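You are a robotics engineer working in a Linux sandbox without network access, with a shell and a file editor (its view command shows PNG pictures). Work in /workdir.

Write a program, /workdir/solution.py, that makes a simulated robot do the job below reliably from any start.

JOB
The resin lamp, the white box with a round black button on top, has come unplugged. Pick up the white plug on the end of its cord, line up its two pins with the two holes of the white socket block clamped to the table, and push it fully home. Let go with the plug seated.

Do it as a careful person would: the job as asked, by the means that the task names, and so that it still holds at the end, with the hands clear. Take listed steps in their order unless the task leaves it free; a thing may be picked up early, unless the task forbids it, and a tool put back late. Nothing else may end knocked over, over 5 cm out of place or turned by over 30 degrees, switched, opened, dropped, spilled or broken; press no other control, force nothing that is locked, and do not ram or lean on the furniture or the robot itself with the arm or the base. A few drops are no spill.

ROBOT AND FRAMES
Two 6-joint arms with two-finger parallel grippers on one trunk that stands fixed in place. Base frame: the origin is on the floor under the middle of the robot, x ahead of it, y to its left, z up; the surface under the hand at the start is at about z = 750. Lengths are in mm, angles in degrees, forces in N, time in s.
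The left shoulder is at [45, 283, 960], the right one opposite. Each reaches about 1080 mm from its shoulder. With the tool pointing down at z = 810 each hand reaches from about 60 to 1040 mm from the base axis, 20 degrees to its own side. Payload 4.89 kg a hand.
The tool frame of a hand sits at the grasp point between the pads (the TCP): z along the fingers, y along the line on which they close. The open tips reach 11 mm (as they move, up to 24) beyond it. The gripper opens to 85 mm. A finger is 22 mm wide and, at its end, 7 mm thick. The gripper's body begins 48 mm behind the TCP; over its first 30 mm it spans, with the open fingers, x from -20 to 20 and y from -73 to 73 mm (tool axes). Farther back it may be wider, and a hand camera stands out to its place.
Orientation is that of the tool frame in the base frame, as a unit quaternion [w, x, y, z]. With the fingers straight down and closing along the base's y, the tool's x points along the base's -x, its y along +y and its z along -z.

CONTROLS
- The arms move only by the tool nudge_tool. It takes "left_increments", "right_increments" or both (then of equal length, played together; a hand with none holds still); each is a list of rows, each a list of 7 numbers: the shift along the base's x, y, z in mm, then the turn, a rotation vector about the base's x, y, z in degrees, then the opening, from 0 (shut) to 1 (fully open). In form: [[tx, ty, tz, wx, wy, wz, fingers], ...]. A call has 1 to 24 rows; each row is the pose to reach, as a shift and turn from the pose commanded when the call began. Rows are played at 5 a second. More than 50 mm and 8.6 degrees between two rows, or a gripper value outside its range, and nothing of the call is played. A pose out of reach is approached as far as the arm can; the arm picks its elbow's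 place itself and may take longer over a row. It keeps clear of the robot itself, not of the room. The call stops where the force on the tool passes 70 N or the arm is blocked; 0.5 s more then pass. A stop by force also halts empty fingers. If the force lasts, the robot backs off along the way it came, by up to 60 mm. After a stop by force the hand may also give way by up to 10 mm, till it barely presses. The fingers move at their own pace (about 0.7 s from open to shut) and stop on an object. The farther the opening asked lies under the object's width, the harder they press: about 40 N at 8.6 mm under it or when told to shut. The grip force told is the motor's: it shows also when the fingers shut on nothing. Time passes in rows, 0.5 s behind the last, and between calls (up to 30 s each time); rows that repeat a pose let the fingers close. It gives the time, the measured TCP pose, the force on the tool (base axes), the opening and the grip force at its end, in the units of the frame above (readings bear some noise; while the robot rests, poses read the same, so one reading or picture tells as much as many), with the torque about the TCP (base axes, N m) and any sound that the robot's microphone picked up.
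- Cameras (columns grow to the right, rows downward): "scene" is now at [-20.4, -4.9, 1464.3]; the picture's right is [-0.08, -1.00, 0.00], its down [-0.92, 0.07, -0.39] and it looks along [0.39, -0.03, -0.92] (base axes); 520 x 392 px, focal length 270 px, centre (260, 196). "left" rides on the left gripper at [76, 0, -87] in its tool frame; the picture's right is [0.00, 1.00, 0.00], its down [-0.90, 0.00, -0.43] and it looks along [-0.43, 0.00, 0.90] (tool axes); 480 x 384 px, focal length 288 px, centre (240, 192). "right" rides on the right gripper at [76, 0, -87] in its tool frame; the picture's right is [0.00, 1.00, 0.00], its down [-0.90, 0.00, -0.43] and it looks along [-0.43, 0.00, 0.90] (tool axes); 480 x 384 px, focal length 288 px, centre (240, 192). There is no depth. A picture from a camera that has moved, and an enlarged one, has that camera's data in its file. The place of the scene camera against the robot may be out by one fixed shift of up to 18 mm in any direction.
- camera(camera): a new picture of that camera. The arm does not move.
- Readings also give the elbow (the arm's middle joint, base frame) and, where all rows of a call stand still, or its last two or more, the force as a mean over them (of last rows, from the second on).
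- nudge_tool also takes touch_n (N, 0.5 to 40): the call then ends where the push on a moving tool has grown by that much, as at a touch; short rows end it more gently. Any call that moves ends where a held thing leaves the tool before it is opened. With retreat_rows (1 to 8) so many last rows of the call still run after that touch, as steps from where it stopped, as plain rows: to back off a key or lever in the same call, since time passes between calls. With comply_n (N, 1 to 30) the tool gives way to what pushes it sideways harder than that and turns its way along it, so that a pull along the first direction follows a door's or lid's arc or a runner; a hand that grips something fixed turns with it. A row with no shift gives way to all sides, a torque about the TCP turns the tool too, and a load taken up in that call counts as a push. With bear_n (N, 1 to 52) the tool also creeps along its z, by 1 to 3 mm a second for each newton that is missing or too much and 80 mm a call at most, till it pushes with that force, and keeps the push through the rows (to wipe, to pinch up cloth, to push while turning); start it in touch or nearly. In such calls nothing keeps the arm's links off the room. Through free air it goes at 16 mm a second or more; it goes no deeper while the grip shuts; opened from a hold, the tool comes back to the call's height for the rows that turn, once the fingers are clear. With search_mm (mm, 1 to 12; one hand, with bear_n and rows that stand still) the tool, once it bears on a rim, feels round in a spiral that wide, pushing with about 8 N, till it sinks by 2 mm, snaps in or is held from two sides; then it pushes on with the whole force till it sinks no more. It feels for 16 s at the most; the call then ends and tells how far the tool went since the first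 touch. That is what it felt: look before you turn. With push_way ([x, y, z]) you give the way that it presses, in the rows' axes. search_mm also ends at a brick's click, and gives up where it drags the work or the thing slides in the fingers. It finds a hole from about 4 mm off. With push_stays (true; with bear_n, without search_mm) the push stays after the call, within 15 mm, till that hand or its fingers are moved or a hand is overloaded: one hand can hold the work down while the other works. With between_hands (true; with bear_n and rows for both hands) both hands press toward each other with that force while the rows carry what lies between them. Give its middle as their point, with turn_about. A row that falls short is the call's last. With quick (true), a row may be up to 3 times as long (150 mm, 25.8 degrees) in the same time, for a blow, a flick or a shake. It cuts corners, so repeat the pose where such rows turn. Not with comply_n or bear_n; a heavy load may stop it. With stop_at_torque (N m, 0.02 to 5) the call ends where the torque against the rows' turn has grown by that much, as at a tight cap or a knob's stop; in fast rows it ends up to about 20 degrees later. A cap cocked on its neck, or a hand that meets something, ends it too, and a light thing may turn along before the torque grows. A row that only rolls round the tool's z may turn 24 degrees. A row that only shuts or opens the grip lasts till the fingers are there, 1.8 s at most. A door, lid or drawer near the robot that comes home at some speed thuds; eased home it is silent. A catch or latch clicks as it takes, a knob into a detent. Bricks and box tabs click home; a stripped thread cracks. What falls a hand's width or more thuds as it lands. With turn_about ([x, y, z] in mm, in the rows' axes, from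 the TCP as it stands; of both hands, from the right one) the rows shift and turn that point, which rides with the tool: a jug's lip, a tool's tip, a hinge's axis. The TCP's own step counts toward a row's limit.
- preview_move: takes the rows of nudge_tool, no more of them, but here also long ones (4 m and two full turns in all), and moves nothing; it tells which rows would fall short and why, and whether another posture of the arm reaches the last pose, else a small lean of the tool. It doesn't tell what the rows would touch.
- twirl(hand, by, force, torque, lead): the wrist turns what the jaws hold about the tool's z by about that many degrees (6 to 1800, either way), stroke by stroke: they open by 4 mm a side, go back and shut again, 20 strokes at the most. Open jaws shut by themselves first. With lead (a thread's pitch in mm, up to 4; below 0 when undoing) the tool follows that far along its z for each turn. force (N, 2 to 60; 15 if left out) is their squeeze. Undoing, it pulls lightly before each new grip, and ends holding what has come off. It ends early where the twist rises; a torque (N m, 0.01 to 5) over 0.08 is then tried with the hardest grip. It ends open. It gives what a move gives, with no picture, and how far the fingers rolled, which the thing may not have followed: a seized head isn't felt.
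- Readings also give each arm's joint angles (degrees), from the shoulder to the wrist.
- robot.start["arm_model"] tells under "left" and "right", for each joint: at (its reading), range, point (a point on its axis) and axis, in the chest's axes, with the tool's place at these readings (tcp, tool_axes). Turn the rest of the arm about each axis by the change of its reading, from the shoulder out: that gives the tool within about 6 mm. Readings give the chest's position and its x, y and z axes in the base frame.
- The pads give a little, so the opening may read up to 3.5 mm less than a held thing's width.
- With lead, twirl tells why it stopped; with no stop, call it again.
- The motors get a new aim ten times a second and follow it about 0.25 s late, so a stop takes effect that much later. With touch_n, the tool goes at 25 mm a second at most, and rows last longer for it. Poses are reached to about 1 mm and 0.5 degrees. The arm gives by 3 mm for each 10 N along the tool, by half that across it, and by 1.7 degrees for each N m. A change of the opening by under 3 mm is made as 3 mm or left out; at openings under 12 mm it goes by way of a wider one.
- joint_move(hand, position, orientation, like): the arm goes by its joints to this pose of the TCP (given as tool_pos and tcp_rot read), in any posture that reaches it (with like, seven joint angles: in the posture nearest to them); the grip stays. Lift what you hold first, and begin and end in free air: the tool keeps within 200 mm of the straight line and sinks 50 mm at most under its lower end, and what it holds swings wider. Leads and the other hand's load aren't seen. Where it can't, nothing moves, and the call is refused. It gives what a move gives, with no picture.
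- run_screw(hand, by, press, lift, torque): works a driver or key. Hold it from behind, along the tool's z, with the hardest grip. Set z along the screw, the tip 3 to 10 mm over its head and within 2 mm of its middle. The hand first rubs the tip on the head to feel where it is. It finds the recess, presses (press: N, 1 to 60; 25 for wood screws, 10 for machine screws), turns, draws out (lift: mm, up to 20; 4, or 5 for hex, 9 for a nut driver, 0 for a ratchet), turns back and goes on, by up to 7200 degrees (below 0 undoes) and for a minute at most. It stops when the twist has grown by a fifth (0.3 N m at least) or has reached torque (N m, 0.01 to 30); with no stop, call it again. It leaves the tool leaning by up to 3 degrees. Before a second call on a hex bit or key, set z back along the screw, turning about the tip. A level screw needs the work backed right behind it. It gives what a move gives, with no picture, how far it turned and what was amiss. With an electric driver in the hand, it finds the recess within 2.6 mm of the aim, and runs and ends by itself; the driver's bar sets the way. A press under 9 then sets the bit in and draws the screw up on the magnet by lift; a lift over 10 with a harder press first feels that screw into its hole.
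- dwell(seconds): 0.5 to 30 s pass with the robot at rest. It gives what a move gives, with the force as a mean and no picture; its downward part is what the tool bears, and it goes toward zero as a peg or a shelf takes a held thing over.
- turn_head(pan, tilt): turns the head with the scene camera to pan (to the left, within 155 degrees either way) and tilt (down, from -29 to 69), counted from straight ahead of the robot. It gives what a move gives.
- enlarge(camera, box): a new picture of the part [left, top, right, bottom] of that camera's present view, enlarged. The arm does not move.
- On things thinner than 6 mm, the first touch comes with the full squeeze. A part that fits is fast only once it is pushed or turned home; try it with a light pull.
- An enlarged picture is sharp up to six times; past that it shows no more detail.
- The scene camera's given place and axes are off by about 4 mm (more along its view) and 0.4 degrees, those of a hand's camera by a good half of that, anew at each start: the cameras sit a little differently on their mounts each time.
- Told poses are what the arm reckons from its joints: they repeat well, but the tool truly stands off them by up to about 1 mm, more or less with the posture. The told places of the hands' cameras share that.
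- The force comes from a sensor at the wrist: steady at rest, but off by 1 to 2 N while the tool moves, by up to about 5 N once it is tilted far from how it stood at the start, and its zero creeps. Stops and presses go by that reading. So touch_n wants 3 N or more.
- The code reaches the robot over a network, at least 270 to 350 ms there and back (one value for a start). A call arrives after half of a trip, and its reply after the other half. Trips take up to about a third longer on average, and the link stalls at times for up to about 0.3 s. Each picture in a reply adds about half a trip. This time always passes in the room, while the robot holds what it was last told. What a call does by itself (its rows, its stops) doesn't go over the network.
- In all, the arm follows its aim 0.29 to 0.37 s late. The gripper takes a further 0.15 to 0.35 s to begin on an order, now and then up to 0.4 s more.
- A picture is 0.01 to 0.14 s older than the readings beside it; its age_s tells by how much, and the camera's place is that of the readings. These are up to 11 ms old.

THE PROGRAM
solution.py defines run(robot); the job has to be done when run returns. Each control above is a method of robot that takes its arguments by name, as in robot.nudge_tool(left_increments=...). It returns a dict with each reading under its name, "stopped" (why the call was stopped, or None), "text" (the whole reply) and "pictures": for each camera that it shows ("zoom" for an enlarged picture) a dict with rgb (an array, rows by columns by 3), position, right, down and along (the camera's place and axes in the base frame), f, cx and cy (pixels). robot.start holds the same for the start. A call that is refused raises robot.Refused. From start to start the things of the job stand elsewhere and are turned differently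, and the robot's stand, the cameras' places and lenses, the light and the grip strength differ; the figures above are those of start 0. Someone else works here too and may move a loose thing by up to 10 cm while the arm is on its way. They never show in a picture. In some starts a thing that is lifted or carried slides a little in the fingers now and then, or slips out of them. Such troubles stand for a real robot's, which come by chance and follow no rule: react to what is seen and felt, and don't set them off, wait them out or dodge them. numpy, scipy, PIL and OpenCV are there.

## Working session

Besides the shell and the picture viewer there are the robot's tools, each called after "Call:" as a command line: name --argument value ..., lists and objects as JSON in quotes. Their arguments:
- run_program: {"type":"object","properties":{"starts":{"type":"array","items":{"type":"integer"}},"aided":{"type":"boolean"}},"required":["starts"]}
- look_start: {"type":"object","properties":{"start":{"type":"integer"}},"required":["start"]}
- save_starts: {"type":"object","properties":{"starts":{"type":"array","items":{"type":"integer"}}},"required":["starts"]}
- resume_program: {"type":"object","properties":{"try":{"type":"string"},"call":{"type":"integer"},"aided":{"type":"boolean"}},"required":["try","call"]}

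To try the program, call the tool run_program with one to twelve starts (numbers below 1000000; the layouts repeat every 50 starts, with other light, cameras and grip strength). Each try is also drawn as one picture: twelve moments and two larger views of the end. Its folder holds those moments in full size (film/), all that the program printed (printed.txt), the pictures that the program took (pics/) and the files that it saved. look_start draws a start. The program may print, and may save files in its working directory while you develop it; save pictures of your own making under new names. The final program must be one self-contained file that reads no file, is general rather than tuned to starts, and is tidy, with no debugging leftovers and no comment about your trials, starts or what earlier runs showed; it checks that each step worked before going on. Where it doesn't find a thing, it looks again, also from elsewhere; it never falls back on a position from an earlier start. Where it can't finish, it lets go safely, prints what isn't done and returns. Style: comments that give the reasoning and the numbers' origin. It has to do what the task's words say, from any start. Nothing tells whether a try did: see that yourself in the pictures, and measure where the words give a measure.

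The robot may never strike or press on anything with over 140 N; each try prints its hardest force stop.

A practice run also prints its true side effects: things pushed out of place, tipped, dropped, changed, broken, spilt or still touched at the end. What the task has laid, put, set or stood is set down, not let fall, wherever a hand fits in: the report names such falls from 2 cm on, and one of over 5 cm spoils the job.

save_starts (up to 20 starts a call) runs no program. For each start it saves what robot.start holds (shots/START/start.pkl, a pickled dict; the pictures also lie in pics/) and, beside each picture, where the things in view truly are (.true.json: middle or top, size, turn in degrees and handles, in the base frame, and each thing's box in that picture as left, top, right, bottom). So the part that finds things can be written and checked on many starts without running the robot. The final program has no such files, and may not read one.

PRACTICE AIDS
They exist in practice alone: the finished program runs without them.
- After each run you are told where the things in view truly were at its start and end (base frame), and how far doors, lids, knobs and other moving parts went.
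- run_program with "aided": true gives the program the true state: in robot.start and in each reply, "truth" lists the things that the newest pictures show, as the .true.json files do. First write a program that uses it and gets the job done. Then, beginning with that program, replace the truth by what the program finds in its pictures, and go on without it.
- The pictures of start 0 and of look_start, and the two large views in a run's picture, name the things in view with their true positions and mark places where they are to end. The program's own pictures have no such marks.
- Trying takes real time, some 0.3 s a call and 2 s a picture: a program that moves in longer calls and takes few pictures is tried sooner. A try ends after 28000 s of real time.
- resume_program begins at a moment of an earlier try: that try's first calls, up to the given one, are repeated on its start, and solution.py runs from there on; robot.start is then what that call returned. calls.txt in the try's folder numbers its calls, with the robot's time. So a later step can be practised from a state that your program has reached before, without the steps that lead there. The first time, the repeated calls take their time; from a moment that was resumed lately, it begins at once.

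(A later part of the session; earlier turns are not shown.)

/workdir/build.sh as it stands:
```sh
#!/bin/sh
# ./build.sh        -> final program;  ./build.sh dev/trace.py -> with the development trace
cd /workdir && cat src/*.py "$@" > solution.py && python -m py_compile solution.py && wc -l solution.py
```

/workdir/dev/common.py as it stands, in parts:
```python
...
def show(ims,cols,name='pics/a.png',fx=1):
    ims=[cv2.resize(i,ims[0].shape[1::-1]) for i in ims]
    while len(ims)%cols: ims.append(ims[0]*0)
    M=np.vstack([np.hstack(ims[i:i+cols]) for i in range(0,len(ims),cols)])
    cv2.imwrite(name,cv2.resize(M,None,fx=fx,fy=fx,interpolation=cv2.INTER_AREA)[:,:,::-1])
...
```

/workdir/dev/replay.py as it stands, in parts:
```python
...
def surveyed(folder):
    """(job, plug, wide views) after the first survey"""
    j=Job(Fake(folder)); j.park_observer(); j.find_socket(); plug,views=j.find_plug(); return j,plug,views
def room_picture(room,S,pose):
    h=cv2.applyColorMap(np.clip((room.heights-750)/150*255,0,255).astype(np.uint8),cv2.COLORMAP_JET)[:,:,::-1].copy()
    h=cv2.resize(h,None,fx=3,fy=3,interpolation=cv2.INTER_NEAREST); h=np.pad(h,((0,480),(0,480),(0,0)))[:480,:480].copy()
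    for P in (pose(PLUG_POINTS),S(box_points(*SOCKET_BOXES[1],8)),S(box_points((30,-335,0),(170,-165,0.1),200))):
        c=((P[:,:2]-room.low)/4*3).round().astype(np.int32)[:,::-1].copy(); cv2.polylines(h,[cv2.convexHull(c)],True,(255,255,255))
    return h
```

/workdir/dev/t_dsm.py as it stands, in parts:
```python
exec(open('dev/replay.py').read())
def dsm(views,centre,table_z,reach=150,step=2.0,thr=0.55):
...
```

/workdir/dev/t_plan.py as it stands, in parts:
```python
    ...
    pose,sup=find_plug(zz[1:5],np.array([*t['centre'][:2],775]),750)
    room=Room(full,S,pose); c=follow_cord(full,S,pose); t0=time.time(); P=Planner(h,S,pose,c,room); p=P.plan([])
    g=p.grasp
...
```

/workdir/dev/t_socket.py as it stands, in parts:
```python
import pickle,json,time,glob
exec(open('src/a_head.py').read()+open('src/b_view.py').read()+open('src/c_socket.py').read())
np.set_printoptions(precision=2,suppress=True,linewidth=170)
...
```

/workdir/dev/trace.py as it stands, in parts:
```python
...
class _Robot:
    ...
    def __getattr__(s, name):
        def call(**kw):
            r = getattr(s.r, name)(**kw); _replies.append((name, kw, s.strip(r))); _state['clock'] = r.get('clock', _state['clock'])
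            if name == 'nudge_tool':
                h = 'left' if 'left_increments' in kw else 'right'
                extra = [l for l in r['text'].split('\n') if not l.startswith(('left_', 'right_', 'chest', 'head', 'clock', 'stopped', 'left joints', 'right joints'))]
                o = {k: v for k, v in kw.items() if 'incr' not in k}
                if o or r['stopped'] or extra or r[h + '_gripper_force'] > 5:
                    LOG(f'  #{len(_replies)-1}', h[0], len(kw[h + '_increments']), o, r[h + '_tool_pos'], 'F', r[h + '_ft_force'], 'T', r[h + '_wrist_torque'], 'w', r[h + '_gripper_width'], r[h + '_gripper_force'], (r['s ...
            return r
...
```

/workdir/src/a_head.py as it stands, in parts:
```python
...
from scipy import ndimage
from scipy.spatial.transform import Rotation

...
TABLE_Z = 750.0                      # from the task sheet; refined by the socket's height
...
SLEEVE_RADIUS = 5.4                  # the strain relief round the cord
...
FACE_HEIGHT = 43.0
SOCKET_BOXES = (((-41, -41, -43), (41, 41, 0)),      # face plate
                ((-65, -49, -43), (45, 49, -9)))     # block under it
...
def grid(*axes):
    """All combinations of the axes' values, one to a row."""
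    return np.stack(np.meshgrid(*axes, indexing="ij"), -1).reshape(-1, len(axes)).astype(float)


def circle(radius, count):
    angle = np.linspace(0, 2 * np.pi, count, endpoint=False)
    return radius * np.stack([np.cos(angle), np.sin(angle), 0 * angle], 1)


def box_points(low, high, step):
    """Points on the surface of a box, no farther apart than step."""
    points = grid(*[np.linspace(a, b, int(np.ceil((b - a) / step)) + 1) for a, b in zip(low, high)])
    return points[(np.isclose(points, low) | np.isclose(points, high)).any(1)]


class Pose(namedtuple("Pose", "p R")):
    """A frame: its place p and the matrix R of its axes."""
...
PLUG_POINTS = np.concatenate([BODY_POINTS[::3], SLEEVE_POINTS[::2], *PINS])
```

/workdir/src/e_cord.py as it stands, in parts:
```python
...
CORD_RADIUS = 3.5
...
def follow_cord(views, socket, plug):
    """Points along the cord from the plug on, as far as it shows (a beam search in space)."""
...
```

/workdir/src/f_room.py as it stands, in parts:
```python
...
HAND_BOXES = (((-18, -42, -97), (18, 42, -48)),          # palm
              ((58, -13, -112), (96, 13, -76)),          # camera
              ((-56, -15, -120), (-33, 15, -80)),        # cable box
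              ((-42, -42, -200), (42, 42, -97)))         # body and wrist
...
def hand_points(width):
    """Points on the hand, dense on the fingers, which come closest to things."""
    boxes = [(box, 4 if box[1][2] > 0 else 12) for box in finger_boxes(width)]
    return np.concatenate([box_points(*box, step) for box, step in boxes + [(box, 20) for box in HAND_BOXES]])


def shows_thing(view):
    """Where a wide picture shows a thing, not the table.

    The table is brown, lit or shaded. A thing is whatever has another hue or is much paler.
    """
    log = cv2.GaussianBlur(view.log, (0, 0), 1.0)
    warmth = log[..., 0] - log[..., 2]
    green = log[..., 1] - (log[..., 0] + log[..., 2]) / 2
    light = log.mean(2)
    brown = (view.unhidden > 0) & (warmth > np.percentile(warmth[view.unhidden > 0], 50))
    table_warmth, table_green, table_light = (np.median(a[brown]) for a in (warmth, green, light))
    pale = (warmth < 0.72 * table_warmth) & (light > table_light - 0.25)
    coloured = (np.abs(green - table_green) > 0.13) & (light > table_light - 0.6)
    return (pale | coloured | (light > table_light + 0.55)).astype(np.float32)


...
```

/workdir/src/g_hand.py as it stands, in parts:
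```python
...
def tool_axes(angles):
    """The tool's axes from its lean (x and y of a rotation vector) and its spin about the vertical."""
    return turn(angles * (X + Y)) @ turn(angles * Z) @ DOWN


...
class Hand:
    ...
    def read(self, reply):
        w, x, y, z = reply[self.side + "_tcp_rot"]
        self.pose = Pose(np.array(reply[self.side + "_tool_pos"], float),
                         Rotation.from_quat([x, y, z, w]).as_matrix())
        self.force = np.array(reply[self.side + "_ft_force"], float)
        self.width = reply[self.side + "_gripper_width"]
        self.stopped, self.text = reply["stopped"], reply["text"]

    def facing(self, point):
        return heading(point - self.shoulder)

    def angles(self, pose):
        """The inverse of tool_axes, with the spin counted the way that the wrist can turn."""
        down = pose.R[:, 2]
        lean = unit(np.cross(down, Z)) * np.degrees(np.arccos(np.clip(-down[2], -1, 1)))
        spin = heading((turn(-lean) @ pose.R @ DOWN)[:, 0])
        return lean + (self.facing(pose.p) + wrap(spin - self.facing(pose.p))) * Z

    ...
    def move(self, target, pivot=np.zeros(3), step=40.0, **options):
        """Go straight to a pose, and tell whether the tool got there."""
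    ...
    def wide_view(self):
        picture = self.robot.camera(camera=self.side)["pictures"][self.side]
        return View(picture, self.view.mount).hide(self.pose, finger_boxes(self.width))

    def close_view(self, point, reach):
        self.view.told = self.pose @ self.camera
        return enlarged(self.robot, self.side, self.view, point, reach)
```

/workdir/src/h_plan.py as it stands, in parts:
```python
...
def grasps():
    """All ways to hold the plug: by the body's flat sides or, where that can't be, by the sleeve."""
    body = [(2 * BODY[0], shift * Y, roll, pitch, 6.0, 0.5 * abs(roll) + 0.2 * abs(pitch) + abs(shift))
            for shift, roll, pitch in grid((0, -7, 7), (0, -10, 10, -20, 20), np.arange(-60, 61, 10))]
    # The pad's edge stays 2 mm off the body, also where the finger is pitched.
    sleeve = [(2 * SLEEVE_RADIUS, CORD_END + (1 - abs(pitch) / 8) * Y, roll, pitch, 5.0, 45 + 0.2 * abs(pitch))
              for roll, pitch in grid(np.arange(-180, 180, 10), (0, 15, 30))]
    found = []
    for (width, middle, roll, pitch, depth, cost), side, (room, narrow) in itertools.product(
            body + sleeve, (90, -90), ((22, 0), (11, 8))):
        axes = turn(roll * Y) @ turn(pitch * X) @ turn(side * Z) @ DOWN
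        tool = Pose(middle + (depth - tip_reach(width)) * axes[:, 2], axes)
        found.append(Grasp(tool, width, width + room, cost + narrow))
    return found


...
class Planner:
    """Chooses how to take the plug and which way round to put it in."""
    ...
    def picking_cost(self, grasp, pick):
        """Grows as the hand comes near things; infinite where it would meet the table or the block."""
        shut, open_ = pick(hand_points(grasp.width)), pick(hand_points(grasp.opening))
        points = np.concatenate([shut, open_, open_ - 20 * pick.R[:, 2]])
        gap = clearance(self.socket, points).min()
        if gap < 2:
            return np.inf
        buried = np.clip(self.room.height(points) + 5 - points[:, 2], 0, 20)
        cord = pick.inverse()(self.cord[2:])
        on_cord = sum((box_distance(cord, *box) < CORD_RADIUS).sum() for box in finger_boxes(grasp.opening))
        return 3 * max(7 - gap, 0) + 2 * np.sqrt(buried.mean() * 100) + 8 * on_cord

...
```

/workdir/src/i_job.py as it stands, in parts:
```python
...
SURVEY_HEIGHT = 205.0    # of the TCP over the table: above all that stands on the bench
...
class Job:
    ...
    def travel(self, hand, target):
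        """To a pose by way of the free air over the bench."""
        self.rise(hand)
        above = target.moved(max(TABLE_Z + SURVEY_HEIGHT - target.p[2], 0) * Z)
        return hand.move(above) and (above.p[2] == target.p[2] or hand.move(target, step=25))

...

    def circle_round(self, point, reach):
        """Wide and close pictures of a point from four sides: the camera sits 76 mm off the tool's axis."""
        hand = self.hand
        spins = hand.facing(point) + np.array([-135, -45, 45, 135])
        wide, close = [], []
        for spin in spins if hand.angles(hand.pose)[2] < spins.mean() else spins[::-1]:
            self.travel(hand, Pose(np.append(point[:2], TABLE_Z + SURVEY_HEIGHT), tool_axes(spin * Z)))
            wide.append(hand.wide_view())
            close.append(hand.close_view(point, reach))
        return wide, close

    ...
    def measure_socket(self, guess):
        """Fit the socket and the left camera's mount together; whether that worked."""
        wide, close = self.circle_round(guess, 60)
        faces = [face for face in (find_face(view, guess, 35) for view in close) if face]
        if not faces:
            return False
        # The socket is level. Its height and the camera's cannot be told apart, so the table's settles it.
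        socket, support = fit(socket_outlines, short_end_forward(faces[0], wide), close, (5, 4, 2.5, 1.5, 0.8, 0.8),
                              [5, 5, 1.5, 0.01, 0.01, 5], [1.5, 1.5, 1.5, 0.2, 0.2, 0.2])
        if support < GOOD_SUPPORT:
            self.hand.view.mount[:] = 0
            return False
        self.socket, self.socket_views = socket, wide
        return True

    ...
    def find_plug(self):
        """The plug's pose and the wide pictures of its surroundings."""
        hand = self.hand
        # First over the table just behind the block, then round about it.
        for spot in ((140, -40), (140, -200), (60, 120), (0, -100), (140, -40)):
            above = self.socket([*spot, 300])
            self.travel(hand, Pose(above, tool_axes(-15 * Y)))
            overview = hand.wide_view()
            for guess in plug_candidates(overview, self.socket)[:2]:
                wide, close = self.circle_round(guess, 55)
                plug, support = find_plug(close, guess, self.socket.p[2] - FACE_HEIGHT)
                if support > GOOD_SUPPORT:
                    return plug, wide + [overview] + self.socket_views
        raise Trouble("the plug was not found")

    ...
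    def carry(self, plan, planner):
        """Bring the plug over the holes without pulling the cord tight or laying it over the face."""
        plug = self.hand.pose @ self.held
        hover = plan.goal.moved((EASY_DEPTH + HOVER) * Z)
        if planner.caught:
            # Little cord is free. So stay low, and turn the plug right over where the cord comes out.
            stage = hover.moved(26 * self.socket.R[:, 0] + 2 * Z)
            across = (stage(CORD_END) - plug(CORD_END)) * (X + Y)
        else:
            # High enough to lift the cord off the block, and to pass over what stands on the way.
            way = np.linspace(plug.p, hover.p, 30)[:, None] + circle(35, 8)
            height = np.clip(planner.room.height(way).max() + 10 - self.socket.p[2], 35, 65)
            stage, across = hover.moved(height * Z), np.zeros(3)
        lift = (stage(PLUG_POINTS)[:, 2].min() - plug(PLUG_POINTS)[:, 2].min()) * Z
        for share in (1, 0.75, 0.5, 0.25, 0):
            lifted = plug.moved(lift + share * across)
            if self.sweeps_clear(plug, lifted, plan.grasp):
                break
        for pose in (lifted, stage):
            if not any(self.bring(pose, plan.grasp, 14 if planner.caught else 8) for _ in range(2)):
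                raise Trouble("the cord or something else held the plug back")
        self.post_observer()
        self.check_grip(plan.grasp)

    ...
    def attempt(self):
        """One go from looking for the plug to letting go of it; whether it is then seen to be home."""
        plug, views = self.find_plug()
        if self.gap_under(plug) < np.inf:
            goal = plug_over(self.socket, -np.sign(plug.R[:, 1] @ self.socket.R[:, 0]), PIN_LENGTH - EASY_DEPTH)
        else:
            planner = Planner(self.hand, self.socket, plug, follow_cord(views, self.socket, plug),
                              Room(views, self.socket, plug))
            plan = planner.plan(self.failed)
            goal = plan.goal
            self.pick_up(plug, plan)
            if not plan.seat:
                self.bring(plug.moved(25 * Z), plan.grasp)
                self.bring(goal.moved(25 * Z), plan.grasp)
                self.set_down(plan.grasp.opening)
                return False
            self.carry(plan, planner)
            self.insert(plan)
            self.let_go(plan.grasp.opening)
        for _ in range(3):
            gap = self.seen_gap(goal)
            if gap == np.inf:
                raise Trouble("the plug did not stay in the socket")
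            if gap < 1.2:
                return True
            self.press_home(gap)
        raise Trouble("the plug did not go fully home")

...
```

View /workdir/pics/a.png

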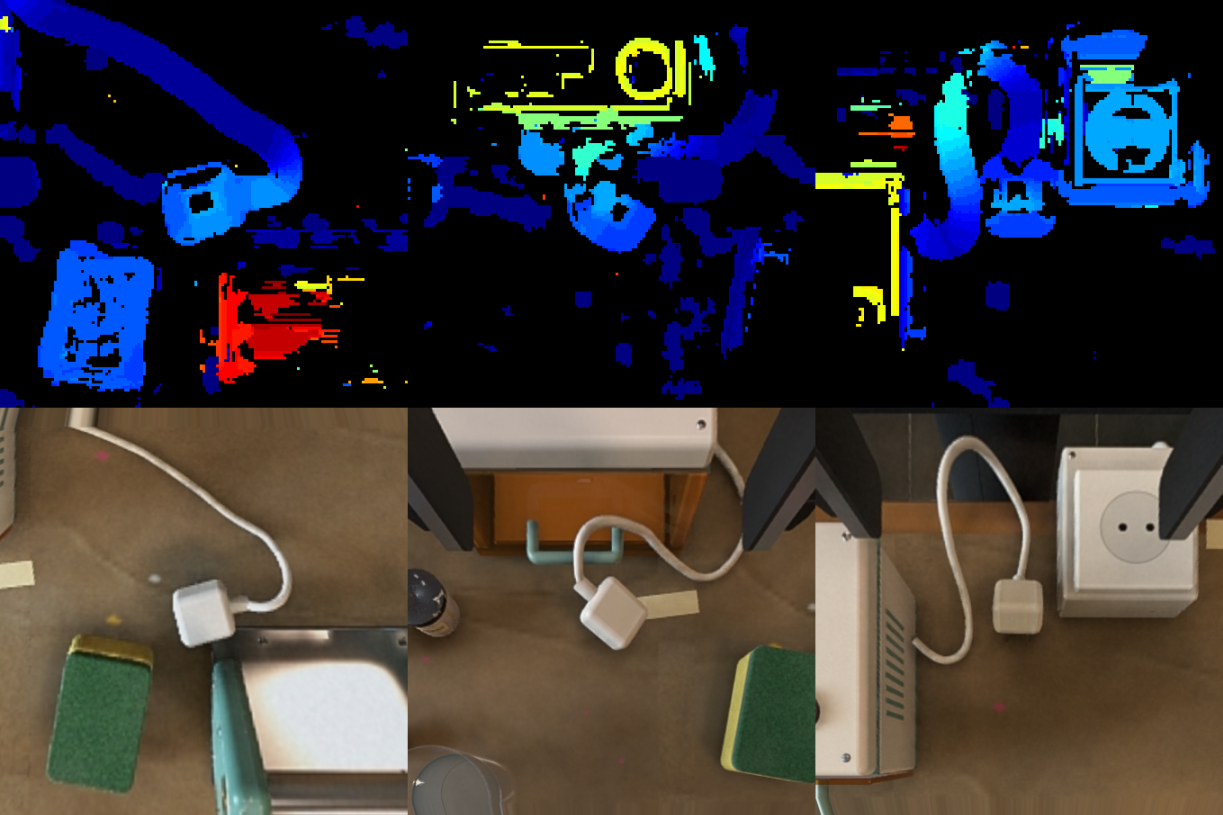

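```bash
cd /workdir
python - <<'EOF'
def sub(path,old,new,count=1):
    s=open(path).read(); assert old in s,(path,old); open(path,'w').write(s.replace(old,new,count))
s=open('src/f_room.py').read()
a=s.index('def shows_thing')
s=s[:a]+'''def agreement(views, centre, reach, step):
    """For each point of a level square: how well the views agree on the pattern there, up to 1."""
    total = squares = looks = 0
    for view in views:
        plan, shown, _ = view.plan(view.log, centre, reach, step)
        pattern = plan - cv2.GaussianBlur(plan, (0, 0), 1.6)
        contrast = np.sqrt(cv2.blur((pattern ** 2).sum(2), (5, 5)) + (0.5 * view.grain) ** 2 + 0.01 ** 2)
        shown = cv2.erode(shown.astype(np.uint8), np.ones((7, 7), np.uint8))
        pattern *= (shown / contrast)[..., None]
        total, squares, looks = total + pattern, squares + pattern ** 2, looks + shown
    # The mean correlation of all pairs of views; fewer than four views count for less.
    return cv2.blur((total ** 2 - squares).sum(2), (5, 5)) / np.maximum(looks * (looks - 1.0), 10)


class Room:
    """What stands round the plug, other than its cord and the socket block.

    Pictures from several places agree on an edge only at its true height. All
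    under such an edge is taken as solid.
    """

    REACH, STEP = 150.0, 2.0

    def __init__(self, views, socket, plug, cord):
        line = np.arange(-self.REACH, self.REACH + 1, self.STEP)
        levels = np.arange(0, 170, 2 * self.STEP)
        middle = np.append(plug.p[:2], socket.p[2] - FACE_HEIGHT)
        score = np.array([agreement(views, middle + z * Z, self.REACH, self.STEP) for z in levels])
        heights = levels[score.argmax(0)]
        tops = (middle + grid(line, line, (0,))).reshape(*heights.shape, 3) + heights[..., None] * Z
        # Bright things smear out by about 12 mm. Specks of a few cells are chance matches.
        known = KDTree(np.concatenate([plug(PLUG_POINTS), cord])).query(tops)[0]
        found = (score.max(0) > 0.45) & (known > 14) & (clearance(socket, tops) > 12)
        patches = ndimage.label(found, np.ones((3, 3)))[0]
        found &= np.bincount(patches.ravel())[patches] >= 8
        self.tops = tops[found]
        self.corner, self.cell = middle - self.REACH * (X + Y), self.STEP * np.array([1, 1, 2])
        solid = levels <= np.where(found, heights, 0)[..., None]
        self.distances = ndimage.distance_transform_edt(~solid, self.cell)

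    def clearance(self, points):
        return ndimage.map_coordinates(self.distances, ((points - self.corner) / self.cell).T, order=0, cval=50)
'''
s=s.replace('''(box, 4 if box[1][2] > 0 else 12)''','''(box, 4 if box[1][2] > 0 else 7)''').replace("[(box, 20) for box in HAND_BOXES]","[(box, 12) for box in HAND_BOXES]")
open('src/f_room.py','w').write(s)
sub('src/a_head.py','from scipy.spatial.transform','from scipy.spatial import KDTree\nfrom scipy.spatial.transform')
sub('src/h_plan.py','''        buried = np.clip(self.room.height(points) + 5 - points[:, 2], 0, 20)
''','''        near = self.room.clearance(points)
''')
sub('src/h_plan.py','''2 * np.sqrt(buried.mean() * 100) + 8 * on_cord''','''4 * max(12 - near.min(), 0) + 8 * np.sqrt((near < 3).sum()) + 8 * on_cord''')
sub('src/h_plan.py','sleeve = [(2 * SLEEVE_RADIUS,','sleeve = [(2 * CORD_RADIUS,')
sub('src/h_plan.py','((22, 0), (11, 8))):','((22, 0), (12, 6))):')
sub('src/i_job.py','''(above.p[2] == target.p[2] or hand.move(target, step=25))''','''(above.p[2] == target.p[2] or hand.move(target, step=15, touch_n=6))''')
sub('src/i_job.py','''        spins = hand.facing(point) + np.array([-135, -45, 45, 135])
        wide, close = [], []
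        for spin in spins if hand.angles(hand.pose)[2] < spins.mean() else spins[::-1]:
            self.travel(hand, Pose(np.append(point[:2], TABLE_Z + SURVEY_HEIGHT), tool_axes(spin * Z)))
            wide.append(hand.wide_view())
            close.append(hand.close_view(point, reach))
''','''        way = 1 if hand.angles(hand.pose)[2] < hand.facing(point) else -1
        wide, close = [], []
        for spin in range(-135, 136, step):
            axes = tool_axes((hand.facing(point) + way * spin) * Z)
            self.travel(hand, Pose(np.append(point[:2], TABLE_Z + SURVEY_HEIGHT), axes))
            wide.append(hand.wide_view())
            if spin % 90:
                close.append(hand.close_view(point, reach))
''')
sub('src/i_job.py','def circle_round(self, point, reach):','def circle_round(self, point, reach, step):')
sub('src/i_job.py','self.circle_round(guess, 60)','self.circle_round(guess, 60, 90)')
sub('src/i_job.py','self.circle_round(guess, 55)','self.circle_round(guess, 55, 45)')
sub('src/i_job.py','[5, 5, 1.5, 0.01, 0.01, 5], [1.5, 1.5, 1.5, 0.2, 0.2, 0.2]','[5, 5, 0.8, 0.01, 0.01, 5], [2, 2, 3.5, 0.25, 0.25, 0.25]')
sub('src/i_job.py','return plug, wide + [overview] + self.socket_views','return plug, wide + [overview]')
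sub('src/i_job.py','''            planner = Planner(self.hand, self.socket, plug, follow_cord(views, self.socket, plug),
                              Room(views, self.socket, plug))
''','''            cord = follow_cord(views + self.socket_views, self.socket, plug)
            planner = Planner(self.hand, self.socket, plug, cord, Room(views, self.socket, plug, cord))
''')
sub('src/i_job.py','''            way = np.linspace(plug.p, hover.p, 30)[:, None] + circle(35, 8)
            height = np.clip(planner.room.height(way).max() + 10 - self.socket.p[2], 35, 65)
''','''            tops = planner.room.tops
            in_way = KDTree(np.linspace(plug.p, hover.p, 30)[:, :2]).query(tops[:, :2])[0] < 40
            height = np.clip(tops[in_way, 2].max(initial=0) + 10 - self.socket.p[2], 35, 65)
''')
sub('dev/trace.py',"'left joints', 'right joints'","'left joints', 'right joints', 'stops so far'")
s=open('dev/replay.py').read()
s=s[:s.index('def room_picture')]+'''def room_picture(room,S,pose):
    H=np.zeros((151,151)); c=((room.tops-room.corner)[:,:2]/2).round().astype(int); H[c[:,0],c[:,1]]=room.tops[:,2]
    h=cv2.applyColorMap(np.clip((H-750)/150*255,0,255).astype(np.uint8),cv2.COLORMAP_JET)[:,:,::-1].copy(); h[H==0]=0
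    h=cv2.resize(h,None,fx=3,fy=3,interpolation=cv2.INTER_NEAREST)
    for P in (pose(PLUG_POINTS),S(box_points(*SOCKET_BOXES[1],8)),S(box_points((30,-335,0),(170,-165,0.1),200))):
        c=((P-room.corner)[:,:2]/2*3).round().astype(np.int32)[:,::-1].copy(); cv2.polylines(h,[cv2.convexHull(c)],True,(255,255,255))
    return h
'''
open('dev/replay.py','w').write(s)
EOF
cat > dev/t_room.py <<'EOF'
exec(open('dev/replay.py').read())
ims=[]
for f in sys.argv[1:]:
    j,plug,views=surveyed(f); cord=follow_cord(views+j.socket_views,j.socket,plug)
    ims.append(room_picture(Room(views,j.socket,plug,cord),j.socket,plug))
show(ims,4,fx=.7)
EOF
./build.sh dev/trace.py && python dev/t_plan.py 2>&1 | tail -1; sed -i 's/room=Room(full,S,pose); c=follow_cord(full,S,pose);/c=follow_cord(full,S,pose); room=Room(full[:4],S,pose,c);/' dev/t_plan.py; python dev/t_plan.py
```

```text
1211 solution.py
TypeError: Room.__init__() missing 1 required positional argument: 'cord'
1 caught True bulge 8 w 36.0 58.0 cost 5.0 tool [-2.99  0.   16.93] pick [ -1.28  10.09 113.04] place [10.    0.04  0.21] cord 0 True 81.3 0.6
4 caught True bulge -3 w 36.0 58.0 cost 7.0 tool [-2.94  2.99 16.67] pick [ 16.82 -36.85  89.98] place [  9.89 -10.06  -0.95] cord 0 True 84.3 0.2
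5 caught False bulge -109 w 36.0 58.0 cost 23.0 tool [-5.09 15.6  13.99] pick [-16.84  -2.05 -12.24] place [-17.21  31.08  -7.08] cord 178 False 11.7 0.9
13 caught True bulge -2 w 7.0 19.0 cost 51.0 tool [ -3.38 -33.    21.19] pick [ -0.2  -10.45 -72.75] place [10.    0.02  0.11] cord 0 True 0.0 0.5
18 caught False bulge -97 w 36.0 58.0 cost 7.0 tool [ 0.    7.   17.19] pick [ 0.24  0.22 -9.59] place [-0.   -0.    0.16] cord -180 True 0.0 0.1
19 caught False bulge -186 w 36.0 58.0 cost 2.0 tool [ 0.    2.99 16.93] pick [ -15.04   26.71 -150.54] place [-0.01 10.    0.03] cord -180 True 0.0 0.2
24 caught False bulge 76 w 36.0 58.0 cost 0.0 tool [ 0.    0.   17.19] pick [-18.66  12.47  56.3 ] place [-0.   -0.    0.14] cord -180 True 89.6 0.8
26 caught True bulge 31 w 36.0 48.0 cost 19.0 tool [ 0.   15.6  14.89] pick [-19.69 -22.94 -42.52] place [  0.02 -30.     0.04] cord 0 True 137.9 0.4
```

Call:
run_program --starts '[10,4,5,13,24,26]'

```text
start 10: the program ran to its end; ended at 1500 s after 1029 calls; force stops 0; side effects: uv lamp plug was not pressed home; picture: runs/011_start10/film.png
truly, at the start (base frame, mm): resin lamp plug middle [533.0, 42.0, 771.0], turned -165.0 degrees; socket middle [305.0, 60.0, 782.0], turned 90.0 degrees; clay roller crank middle [634.0, 193.0, 874.0], turned to 0.0 degrees (shut 0.0, open 360.0); resin lamp button middle [440.0, -140.0, 843.0], slid to -0.0 (shut 0.0, open 2.0); back roller middle [606.0, 145.0, 855.0], turned to 0.0 degrees (shut 0.0, open 360.0); resin lamp middle [405.0, -190.0, 795.0], turned 90.0 degrees; sponge middle [615.0, -35.0, 766.0]; resin lamp drawer middle [442.0, -190.0, 774.0], slid to 0.0 (shut 0.0, open 100.0); resin lamp cord middle [449.0, 21.0, 762.0]; rinsing cup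 middle [675.0, -272.0, 788.0], turned 90.0 degrees; resin pot lid middle [528.0, -309.0, 779.0], turned 90.0 degrees; resin pot middle [528.0, -309.0, 765.0], turned 90.0 degrees; pink polymer clay slab middle [740.0, -30.0, 754.0], turned 96.0 degrees; green paint pot lid middle [551.0, -369.0, 779.0], turned 90.0 degrees; yellow clay ball middle [634.0, -350.0, 763.0]; green paint pot middle [551.0, -369.0, 765.0], turned 90.0 degrees
truly, at the end (base frame, mm): resin lamp plug middle [289.0, 138.0, 770.0], turned -122.0 degrees; socket middle [305.0, 60.0, 782.0], turned 90.0 degrees; clay roller crank middle [634.0, 193.0, 874.0], turned to 0.0 degrees (shut 0.0, open 360.0); back roller middle [606.0, 145.0, 855.0], turned to 0.0 degrees (shut 0.0, open 360.0); paint brush middle [376.0, -585.0, 837.0], turned 90.0 degrees; paint brush middle [341.0, -556.0, 837.0], turned 90.0 degrees; banding wheel plate middle [385.0, -415.0, 800.0], turned to -0.0 degrees (shut 0.0, open 360.0); sponge middle [615.0, -35.0, 766.0]; blue paint pot lid middle [522.0, -438.0, 779.0], turned 90.0 degrees; red paint pot lid middle [562.0, -492.0, 779.0], turned 90.0 degrees; paint brush middle [334.0, -600.0, 838.0], turned 91.0 degrees; pink polymer clay slab middle [740.0, -30.0, 754.0], turned 96.0 degrees; green paint pot lid middle [551.0, -369.0, 779.0], turned 90.0 degrees; yellow paint pot lid middle [535.0, -550.0, 779.0], turned 90.0 degrees; blue paint pot middle [522.0, -438.0, 765.0], turned 90.0 degrees; red paint pot middle [562.0, -492.0, 765.0], turned 90.0 degrees
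truly, parts that move: clay roller crank turns from 0 (shut) to 360 (open) degrees: 0 at the start, 0 to 0 on the way, 0 at the end; resin lamp button slides from 0 (shut) to 2 (open) mm: -0 at the start, -0 to -0 on the way, -0 at the end; back roller turns from 0 (shut) to 360 (open) degrees: 0 at the start, 0 to 0 on the way, 0 at the end; resin lamp drawer slides from 0 (shut) to 100 (open) mm: 0 at the start, 0 to 0 on the way, 0 at the end; banding wheel plate turns from 0 (shut) to 360 (open) degrees: -0 at the start, -0 to -0 on the way, -0 at the end
Starting over: the plug did not stay in the socket.
Starting over: the plug was not found.
Starting over: the plug was not found.
Starting over: the plug was not found.
Starting over: the plug was not found.
Starting over: the plug was not found.
The plug is not in the socket: all attempts are used up.

start 4: the program ran to its end; ended at 554 s after 359 calls; force stops 0; side effects: none; picture: runs/011_start4/film.png
truly, at the start (base frame, mm): resin lamp plug middle [418.0, 38.0, 772.0], turned 172.0 degrees; socket middle [355.0, 110.0, 782.0], turned 90.0 degrees; resin lamp button middle [490.0, -90.0, 843.0], slid to -0.0 (shut 0.0, open 2.0); back roller middle [656.0, 195.0, 855.0], turned to 0.0 degrees (shut 0.0, open 360.0); sponge middle [665.0, 15.0, 766.0]; resin lamp middle [455.0, -140.0, 795.0], turned 90.0 degrees; clay roller crank middle [684.0, 243.0, 874.0], turned to 0.0 degrees (shut 0.0, open 360.0); resin lamp drawer middle [492.0, -140.0, 774.0], slid to 0.0 (shut 0.0, open 100.0); resin lamp cord middle [403.0, 43.0, 765.0]; pink polymer clay slab middle [790.0, 20.0, 754.0], turned 96.0 degrees; resin pot lid middle [578.0, -259.0, 779.0], turned 90.0 degrees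; rinsing cup middle [725.0, -222.0, 788.0], turned 90.0 degrees; resin pot middle [578.0, -259.0, 765.0], turned 90.0 degrees; green paint pot lid middle [601.0, -319.0, 779.0], turned 90.0 degrees; green paint pot middle [601.0, -319.0, 765.0], turned 90.0 degrees; yellow clay ball middle [684.0, -300.0, 763.0]
truly, at the end (base frame, mm): resin lamp plug middle [355.0, 110.0, 796.0], turned 90.0 degrees; socket middle [355.0, 110.0, 782.0], turned 90.0 degrees; resin lamp button middle [490.0, -90.0, 843.0], slid to -0.0 (shut 0.0, open 2.0); resin lamp middle [455.0, -140.0, 795.0], turned 90.0 degrees; resin lamp cord middle [400.0, 45.0, 769.0]; resin lamp drawer middle [492.0, -140.0, 774.0], slid to 0.0 (shut 0.0, open 100.0); banding wheel plate middle [435.0, -365.0, 800.0], turned to -0.0 degrees (shut 0.0, open 360.0); back roller middle [656.0, 195.0, 855.0], turned to 0.0 degrees (shut 0.0, open 360.0); banding wheel middle [435.0, -365.0, 770.0], turned 90.0 degrees; sponge middle [665.0, 15.0, 766.0]; clay roller crank middle [684.0, 243.0, 874.0], turned to 0.0 degrees (shut 0.0, open 360.0); rinsing cup middle [725.0, -222.0, 788.0], turned 90.0 degrees; yellow clay ball middle [684.0, -300.0, 763.0]
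truly, parts that move: resin lamp button slides from 0 (shut) to 2 (open) mm: -0 at the start, -0 to -0 on the way, -0 at the end; back roller turns from 0 (shut) to 360 (open) degrees: 0 at the start, 0 to 0 on the way, 0 at the end; clay roller crank turns from 0 (shut) to 360 (open) degrees: 0 at the start, 0 to 0 on the way, 0 at the end; resin lamp drawer slides from 0 (shut) to 100 (open) mm: 0 at the start, 0 to 0 on the way, 0 at the end; banding wheel plate turns from 0 (shut) to 360 (open) degrees: -0 at the start, -0 to -0 on the way, -0 at the end
Starting over: the cord or something else held the plug back.
Starting over: the fingers met something on the way to the plug.
The plug is home.

start 5: the program ran to its end; ended at 743 s after 460 calls; force stops 0; side effects: none; picture: runs/011_start5/film.png
truly, at the start (base frame, mm): resin lamp plug middle [358.0, 28.0, 768.0], turned -91.0 degrees; socket middle [305.0, 110.0, 782.0], turned 90.0 degrees; resin lamp button middle [440.0, -90.0, 843.0], slid to -0.0 (shut 0.0, open 2.0); clay roller crank middle [634.0, 243.0, 874.0], turned to 0.0 degrees (shut 0.0, open 360.0); resin lamp middle [405.0, -140.0, 795.0], turned 90.0 degrees; resin lamp drawer middle [442.0, -140.0, 774.0], slid to 0.0 (shut 0.0, open 100.0); sponge middle [615.0, 15.0, 766.0]; resin pot lid middle [528.0, -259.0, 779.0], turned 90.0 degrees; rinsing cup middle [675.0, -222.0, 788.0], turned 90.0 degrees; back roller middle [606.0, 195.0, 855.0], turned to 0.0 degrees (shut 0.0, open 360.0); resin pot middle [528.0, -259.0, 765.0], turned 90.0 degrees; green paint pot lid middle [551.0, -319.0, 779.0], turned 90.0 degrees; yellow clay ball middle [634.0, -300.0, 763.0]; green paint pot middle [551.0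, -319.0, 765.0], turned 90.0 degrees; pink polymer clay slab middle [740.0, 20.0, 754.0], turned 96.0 degrees; resin lamp cord middle [313.0, -3.0, 779.0]
truly, at the end (base frame, mm): resin lamp plug middle [305.0, 110.0, 796.0], turned 90.0 degrees; socket middle [305.0, 110.0, 782.0], turned 90.0 degrees; resin lamp cord middle [357.0, 21.0, 818.0]; resin lamp button middle [441.0, -97.0, 843.0], slid to -0.0 (shut 0.0, open 2.0); resin lamp middle [409.0, -149.0, 795.0], turned 93.0 degrees; banding wheel plate middle [385.0, -365.0, 800.0], turned to -0.0 degrees (shut 0.0, open 360.0); resin pot lid middle [528.0, -259.0, 779.0], turned 90.0 degrees; banding wheel middle [385.0, -365.0, 770.0], turned 90.0 degrees; back roller middle [606.0, 195.0, 855.0], turned to 0.0 degrees (shut 0.0, open 360.0); sponge middle [615.0, 15.0, 766.0]; clay roller crank middle [634.0, 243.0, 874.0], turned to 0.0 degrees (shut 0.0, open 360.0); rinsing cup middle [675.0, -222.0, 788.0], turned 90.0 degrees; yellow clay ball middle [634.0, -300.0, 763.0]
truly, parts that move: resin lamp button slides from 0 (shut) to 2 (open) mm: -0 at the start, -0 to -0 on the way, -0 at the end; clay roller crank turns from 0 (shut) to 360 (open) degrees: 0 at the start, 0 to 0 on the way, 0 at the end; resin lamp drawer slides from 0 (shut) to 100 (open) mm: 0 at the start, 0 to 0 on the way, 0 at the end; back roller turns from 0 (shut) to 360 (open) degrees: 0 at the start, 0 to 0 on the way, 0 at the end; banding wheel plate turns from 0 (shut) to 360 (open) degrees: -0 at the start, -0 to -0 on the way, -0 at the end
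Starting over: the fingers did not close on the plug.
Starting over: the fingers met something on the way to the plug.
Starting over: the fingers met something on the way to the plug.
The plug is home.

start 13: the program ran to its end; ended at 263 s after 176 calls; force stops 0; side effects: none; picture: runs/011_start13/film.png
truly, at the start (base frame, mm): resin lamp plug middle [325.0, 65.0, 771.0], turned 17.0 degrees; socket middle [255.0, 60.0, 782.0], turned 90.0 degrees; clay roller crank middle [584.0, 193.0, 874.0], turned to 0.0 degrees (shut 0.0, open 360.0); back roller middle [556.0, 145.0, 855.0], turned to 0.0 degrees (shut 0.0, open 360.0); resin lamp button middle [390.0, -140.0, 843.0], slid to -0.0 (shut 0.0, open 2.0); sponge middle [565.0, -35.0, 766.0]; pink polymer clay slab middle [690.0, -30.0, 754.0], turned 96.0 degrees; resin lamp middle [355.0, -190.0, 795.0], turned 90.0 degrees; resin lamp drawer middle [392.0, -190.0, 774.0], slid to 0.0 (shut 0.0, open 100.0); rinsing cup middle [625.0, -272.0, 788.0], turned 90.0 degrees; resin pot lid middle [478.0, -309.0, 779.0], turned 90.0 degrees; resin lamp cord middle [307.0, -11.0, 761.0]; resin pot middle [478.0, -309.0, 765.0], turned 90.0 degrees; yellow clay ball middle [584.0, -350.0, 763.0]; green paint pot lid middle [501.0, -369.0, 779.0], turned 90.0 degrees
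truly, at the end (base frame, mm): resin lamp plug middle [255.0, 60.0, 796.0], turned 90.0 degrees; socket middle [255.0, 60.0, 782.0], turned 90.0 degrees; resin lamp button middle [390.0, -140.0, 843.0], slid to -0.0 (shut 0.0, open 2.0); resin lamp middle [355.0, -190.0, 795.0], turned 90.0 degrees; resin lamp cord middle [299.0, 0.0, 767.0]; resin lamp drawer middle [392.0, -190.0, 774.0], slid to 0.0 (shut 0.0, open 100.0); banding wheel plate middle [335.0, -415.0, 800.0], turned to -0.0 degrees (shut 0.0, open 360.0); resin pot lid middle [478.0, -309.0, 779.0], turned 90.0 degrees; back roller middle [556.0, 145.0, 855.0], turned to 0.0 degrees (shut 0.0, open 360.0); banding wheel middle [335.0, -415.0, 770.0], turned 90.0 degrees; sponge middle [565.0, -35.0, 766.0]; clay roller crank middle [584.0, 193.0, 874.0], turned to 0.0 degrees (shut 0.0, open 360.0); green paint pot lid middle [501.0, -369.0, 779.0], turned 90.0 degrees; green paint pot middle [501.0, -369.0, 765.0], turned 90.0 degrees; rinsing cup middle [625.0, -272.0, 788.0], turned 90.0 degrees; yellow clay ball middle [584.0, -350.0, 763.0]
truly, parts that move: clay roller crank turns from 0 (shut) to 360 (open) degrees: 0 at the start, 0 to 0 on the way, 0 at the end; back roller turns from 0 (shut) to 360 (open) degrees: 0 at the start, 0 to 0 on the way, 0 at the end; resin lamp button slides from 0 (shut) to 2 (open) mm: -0 at the start, -0 to -0 on the way, -0 at the end; resin lamp drawer slides from 0 (shut) to 100 (open) mm: 0 at the start, 0 to 0 on the way, 0 at the end; banding wheel plate turns from 0 (shut) to 360 (open) degrees: -0 at the start, -0 to -0 on the way, -0 at the end
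The plug is home.

start 24: the program ran to its end; ended at 1856 s after 1166 calls; force stops 0; side effects: none; picture: runs/011_start24/film.png
truly, at the start (base frame, mm): resin lamp plug middle [489.0, -165.0, 770.0], turned -34.0 degrees; socket middle [255.0, 60.0, 782.0], turned 90.0 degrees; clay roller crank middle [584.0, 193.0, 874.0], turned to 0.0 degrees (shut 0.0, open 360.0); back roller middle [556.0, 145.0, 855.0], turned to 0.0 degrees (shut 0.0, open 360.0); rinsing cup middle [625.0, -272.0, 788.0], turned 90.0 degrees; yellow clay ball middle [584.0, -350.0, 763.0]; resin pot lid middle [478.0, -309.0, 779.0], turned 90.0 degrees; green paint pot lid middle [501.0, -369.0, 779.0], turned 90.0 degrees; green paint pot middle [501.0, -369.0, 765.0], turned 90.0 degrees; clay disc middle [690.0, -320.0, 754.0], turned 90.0 degrees; blue paint pot lid middle [472.0, -438.0, 779.0], turned 90.0 degrees; clay disc middle [690.0, -390.0, 754.0], turned 90.0 degrees; blue paint pot middle [472.0, -438.0, 765.0], turned 90.0 degrees; resin lamp button middle [390.0, -140.0, 843.0], slid to -0.0 (shut 0.0, open 2.0); red paint pot lid middle [512.0, -492.0, 779.0], turned 90.0 degrees; red paint pot middle [512.0, -492.0, 765.0], turned 90.0 degrees
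truly, at the end (base frame, mm): resin lamp plug middle [489.0, -165.0, 770.0], turned -34.0 degrees; socket middle [255.0, 60.0, 782.0], turned 90.0 degrees; clay roller crank middle [584.0, 193.0, 874.0], turned to 0.0 degrees (shut 0.0, open 360.0); back roller middle [556.0, 145.0, 855.0], turned to 0.0 degrees (shut 0.0, open 360.0); blue paint pot lid middle [472.0, -438.0, 779.0], turned 90.0 degrees; red paint pot lid middle [512.0, -492.0, 779.0], turned 90.0 degrees; paint brush middle [326.0, -584.0, 837.0], turned 90.0 degrees; green paint pot lid middle [501.0, -369.0, 779.0], turned 90.0 degrees; yellow paint pot lid middle [485.0, -550.0, 779.0], turned 90.0 degrees; banding wheel plate middle [335.0, -415.0, 800.0], turned to -0.0 degrees (shut 0.0, open 360.0); blue paint pot middle [472.0, -438.0, 765.0], turned 90.0 degrees; paint brush middle [291.0, -556.0, 837.0], turned 90.0 degrees; red paint pot middle [512.0, -492.0, 765.0], turned 90.0 degrees; green paint pot middle [501.0, -369.0, 765.0], turned 90.0 degrees; resin pot lid middle [478.0, -309.0, 779.0], turned 90.0 degrees; yellow paint pot middle [485.0, -550.0, 765.0], turned 90.0 degrees
truly, parts that move: clay roller crank turns from 0 (shut) to 360 (open) degrees: 0 at the start, 0 to 0 on the way, 0 at the end; back roller turns from 0 (shut) to 360 (open) degrees: 0 at the start, 0 to 0 on the way, 0 at the end; resin lamp button slides from 0 (shut) to 2 (open) mm: -0 at the start, -0 to -0 on the way, -0 at the end; banding wheel plate turns from 0 (shut) to 360 (open) degrees: -0 at the start, -0 to -0 on the way, -0 at the end; resin lamp drawer slides from 0 (shut) to 100 (open) mm: 0 at the start, 0 to 0 on the way, 0 at the end
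Starting over: the plug was not found.
Starting over: the plug was not found.
Starting over: the plug was not found.
Starting over: the plug was not found.
Starting over: the plug was not found.
Starting over: the plug was not found.
The plug is not in the socket: all attempts are used up.

start 26: the program ran to its end; ended at 232 s after 143 calls; force stops 0; side effects: none; picture: runs/011_start26/film.png
truly, at the start (base frame, mm): resin lamp plug middle [322.0, 142.0, 771.0], turned 48.0 degrees; socket middle [305.0, 60.0, 782.0], turned 90.0 degrees; back roller middle [606.0, 145.0, 855.0], turned to 0.0 degrees (shut 0.0, open 360.0); resin lamp button middle [440.0, -140.0, 843.0], slid to -0.0 (shut 0.0, open 2.0); clay roller crank middle [634.0, 193.0, 874.0], turned to 0.0 degrees (shut 0.0, open 360.0); sponge middle [615.0, -35.0, 766.0]; resin lamp middle [405.0, -190.0, 795.0], turned 90.0 degrees; resin lamp drawer middle [442.0, -190.0, 774.0], slid to 0.0 (shut 0.0, open 100.0); pink polymer clay slab middle [740.0, -30.0, 754.0], turned 96.0 degrees; resin lamp cord middle [350.0, 7.0, 763.0]; rinsing cup middle [675.0, -272.0, 788.0], turned 90.0 degrees; resin pot lid middle [528.0, -309.0, 779.0], turned 90.0 degrees; resin pot middle [528.0, -309.0, 765.0], turned 90.0 degrees
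truly, at the end (base frame, mm): resin lamp plug middle [305.0, 60.0, 796.0], turned 90.0 degrees; socket middle [305.0, 60.0, 782.0], turned 90.0 degrees; resin lamp button middle [440.0, -140.0, 843.0], slid to -0.0 (shut 0.0, open 2.0); resin lamp middle [405.0, -190.0, 795.0], turned 90.0 degrees; resin lamp cord middle [350.0, -2.0, 768.0]; banding wheel plate middle [385.0, -415.0, 800.0], turned to -0.0 degrees (shut 0.0, open 360.0); banding wheel middle [385.0, -415.0, 770.0], turned 90.0 degrees; back roller middle [606.0, 145.0, 855.0], turned to 0.0 degrees (shut 0.0, open 360.0); sponge middle [615.0, -35.0, 766.0]; clay roller crank middle [634.0, 193.0, 874.0], turned to 0.0 degrees (shut 0.0, open 360.0); rinsing cup middle [675.0, -272.0, 788.0], turned 90.0 degrees; yellow clay ball middle [634.0, -350.0, 763.0]
truly, parts that move: back roller turns from 0 (shut) to 360 (open) degrees: 0 at the start, 0 to 0 on the way, 0 at the end; resin lamp button slides from 0 (shut) to 2 (open) mm: -0 at the start, -0 to -0 on the way, -0 at the end; clay roller crank turns from 0 (shut) to 360 (open) degrees: 0 at the start, 0 to 0 on the way, 0 at the end; resin lamp drawer slides from 0 (shut) to 100 (open) mm: 0 at the start, 0 to 0 on the way, 0 at the end; banding wheel plate turns from 0 (shut) to 360 (open) degrees: -0 at the start, -0 to -0 on the way, -0 at the end
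The plug is home.
```

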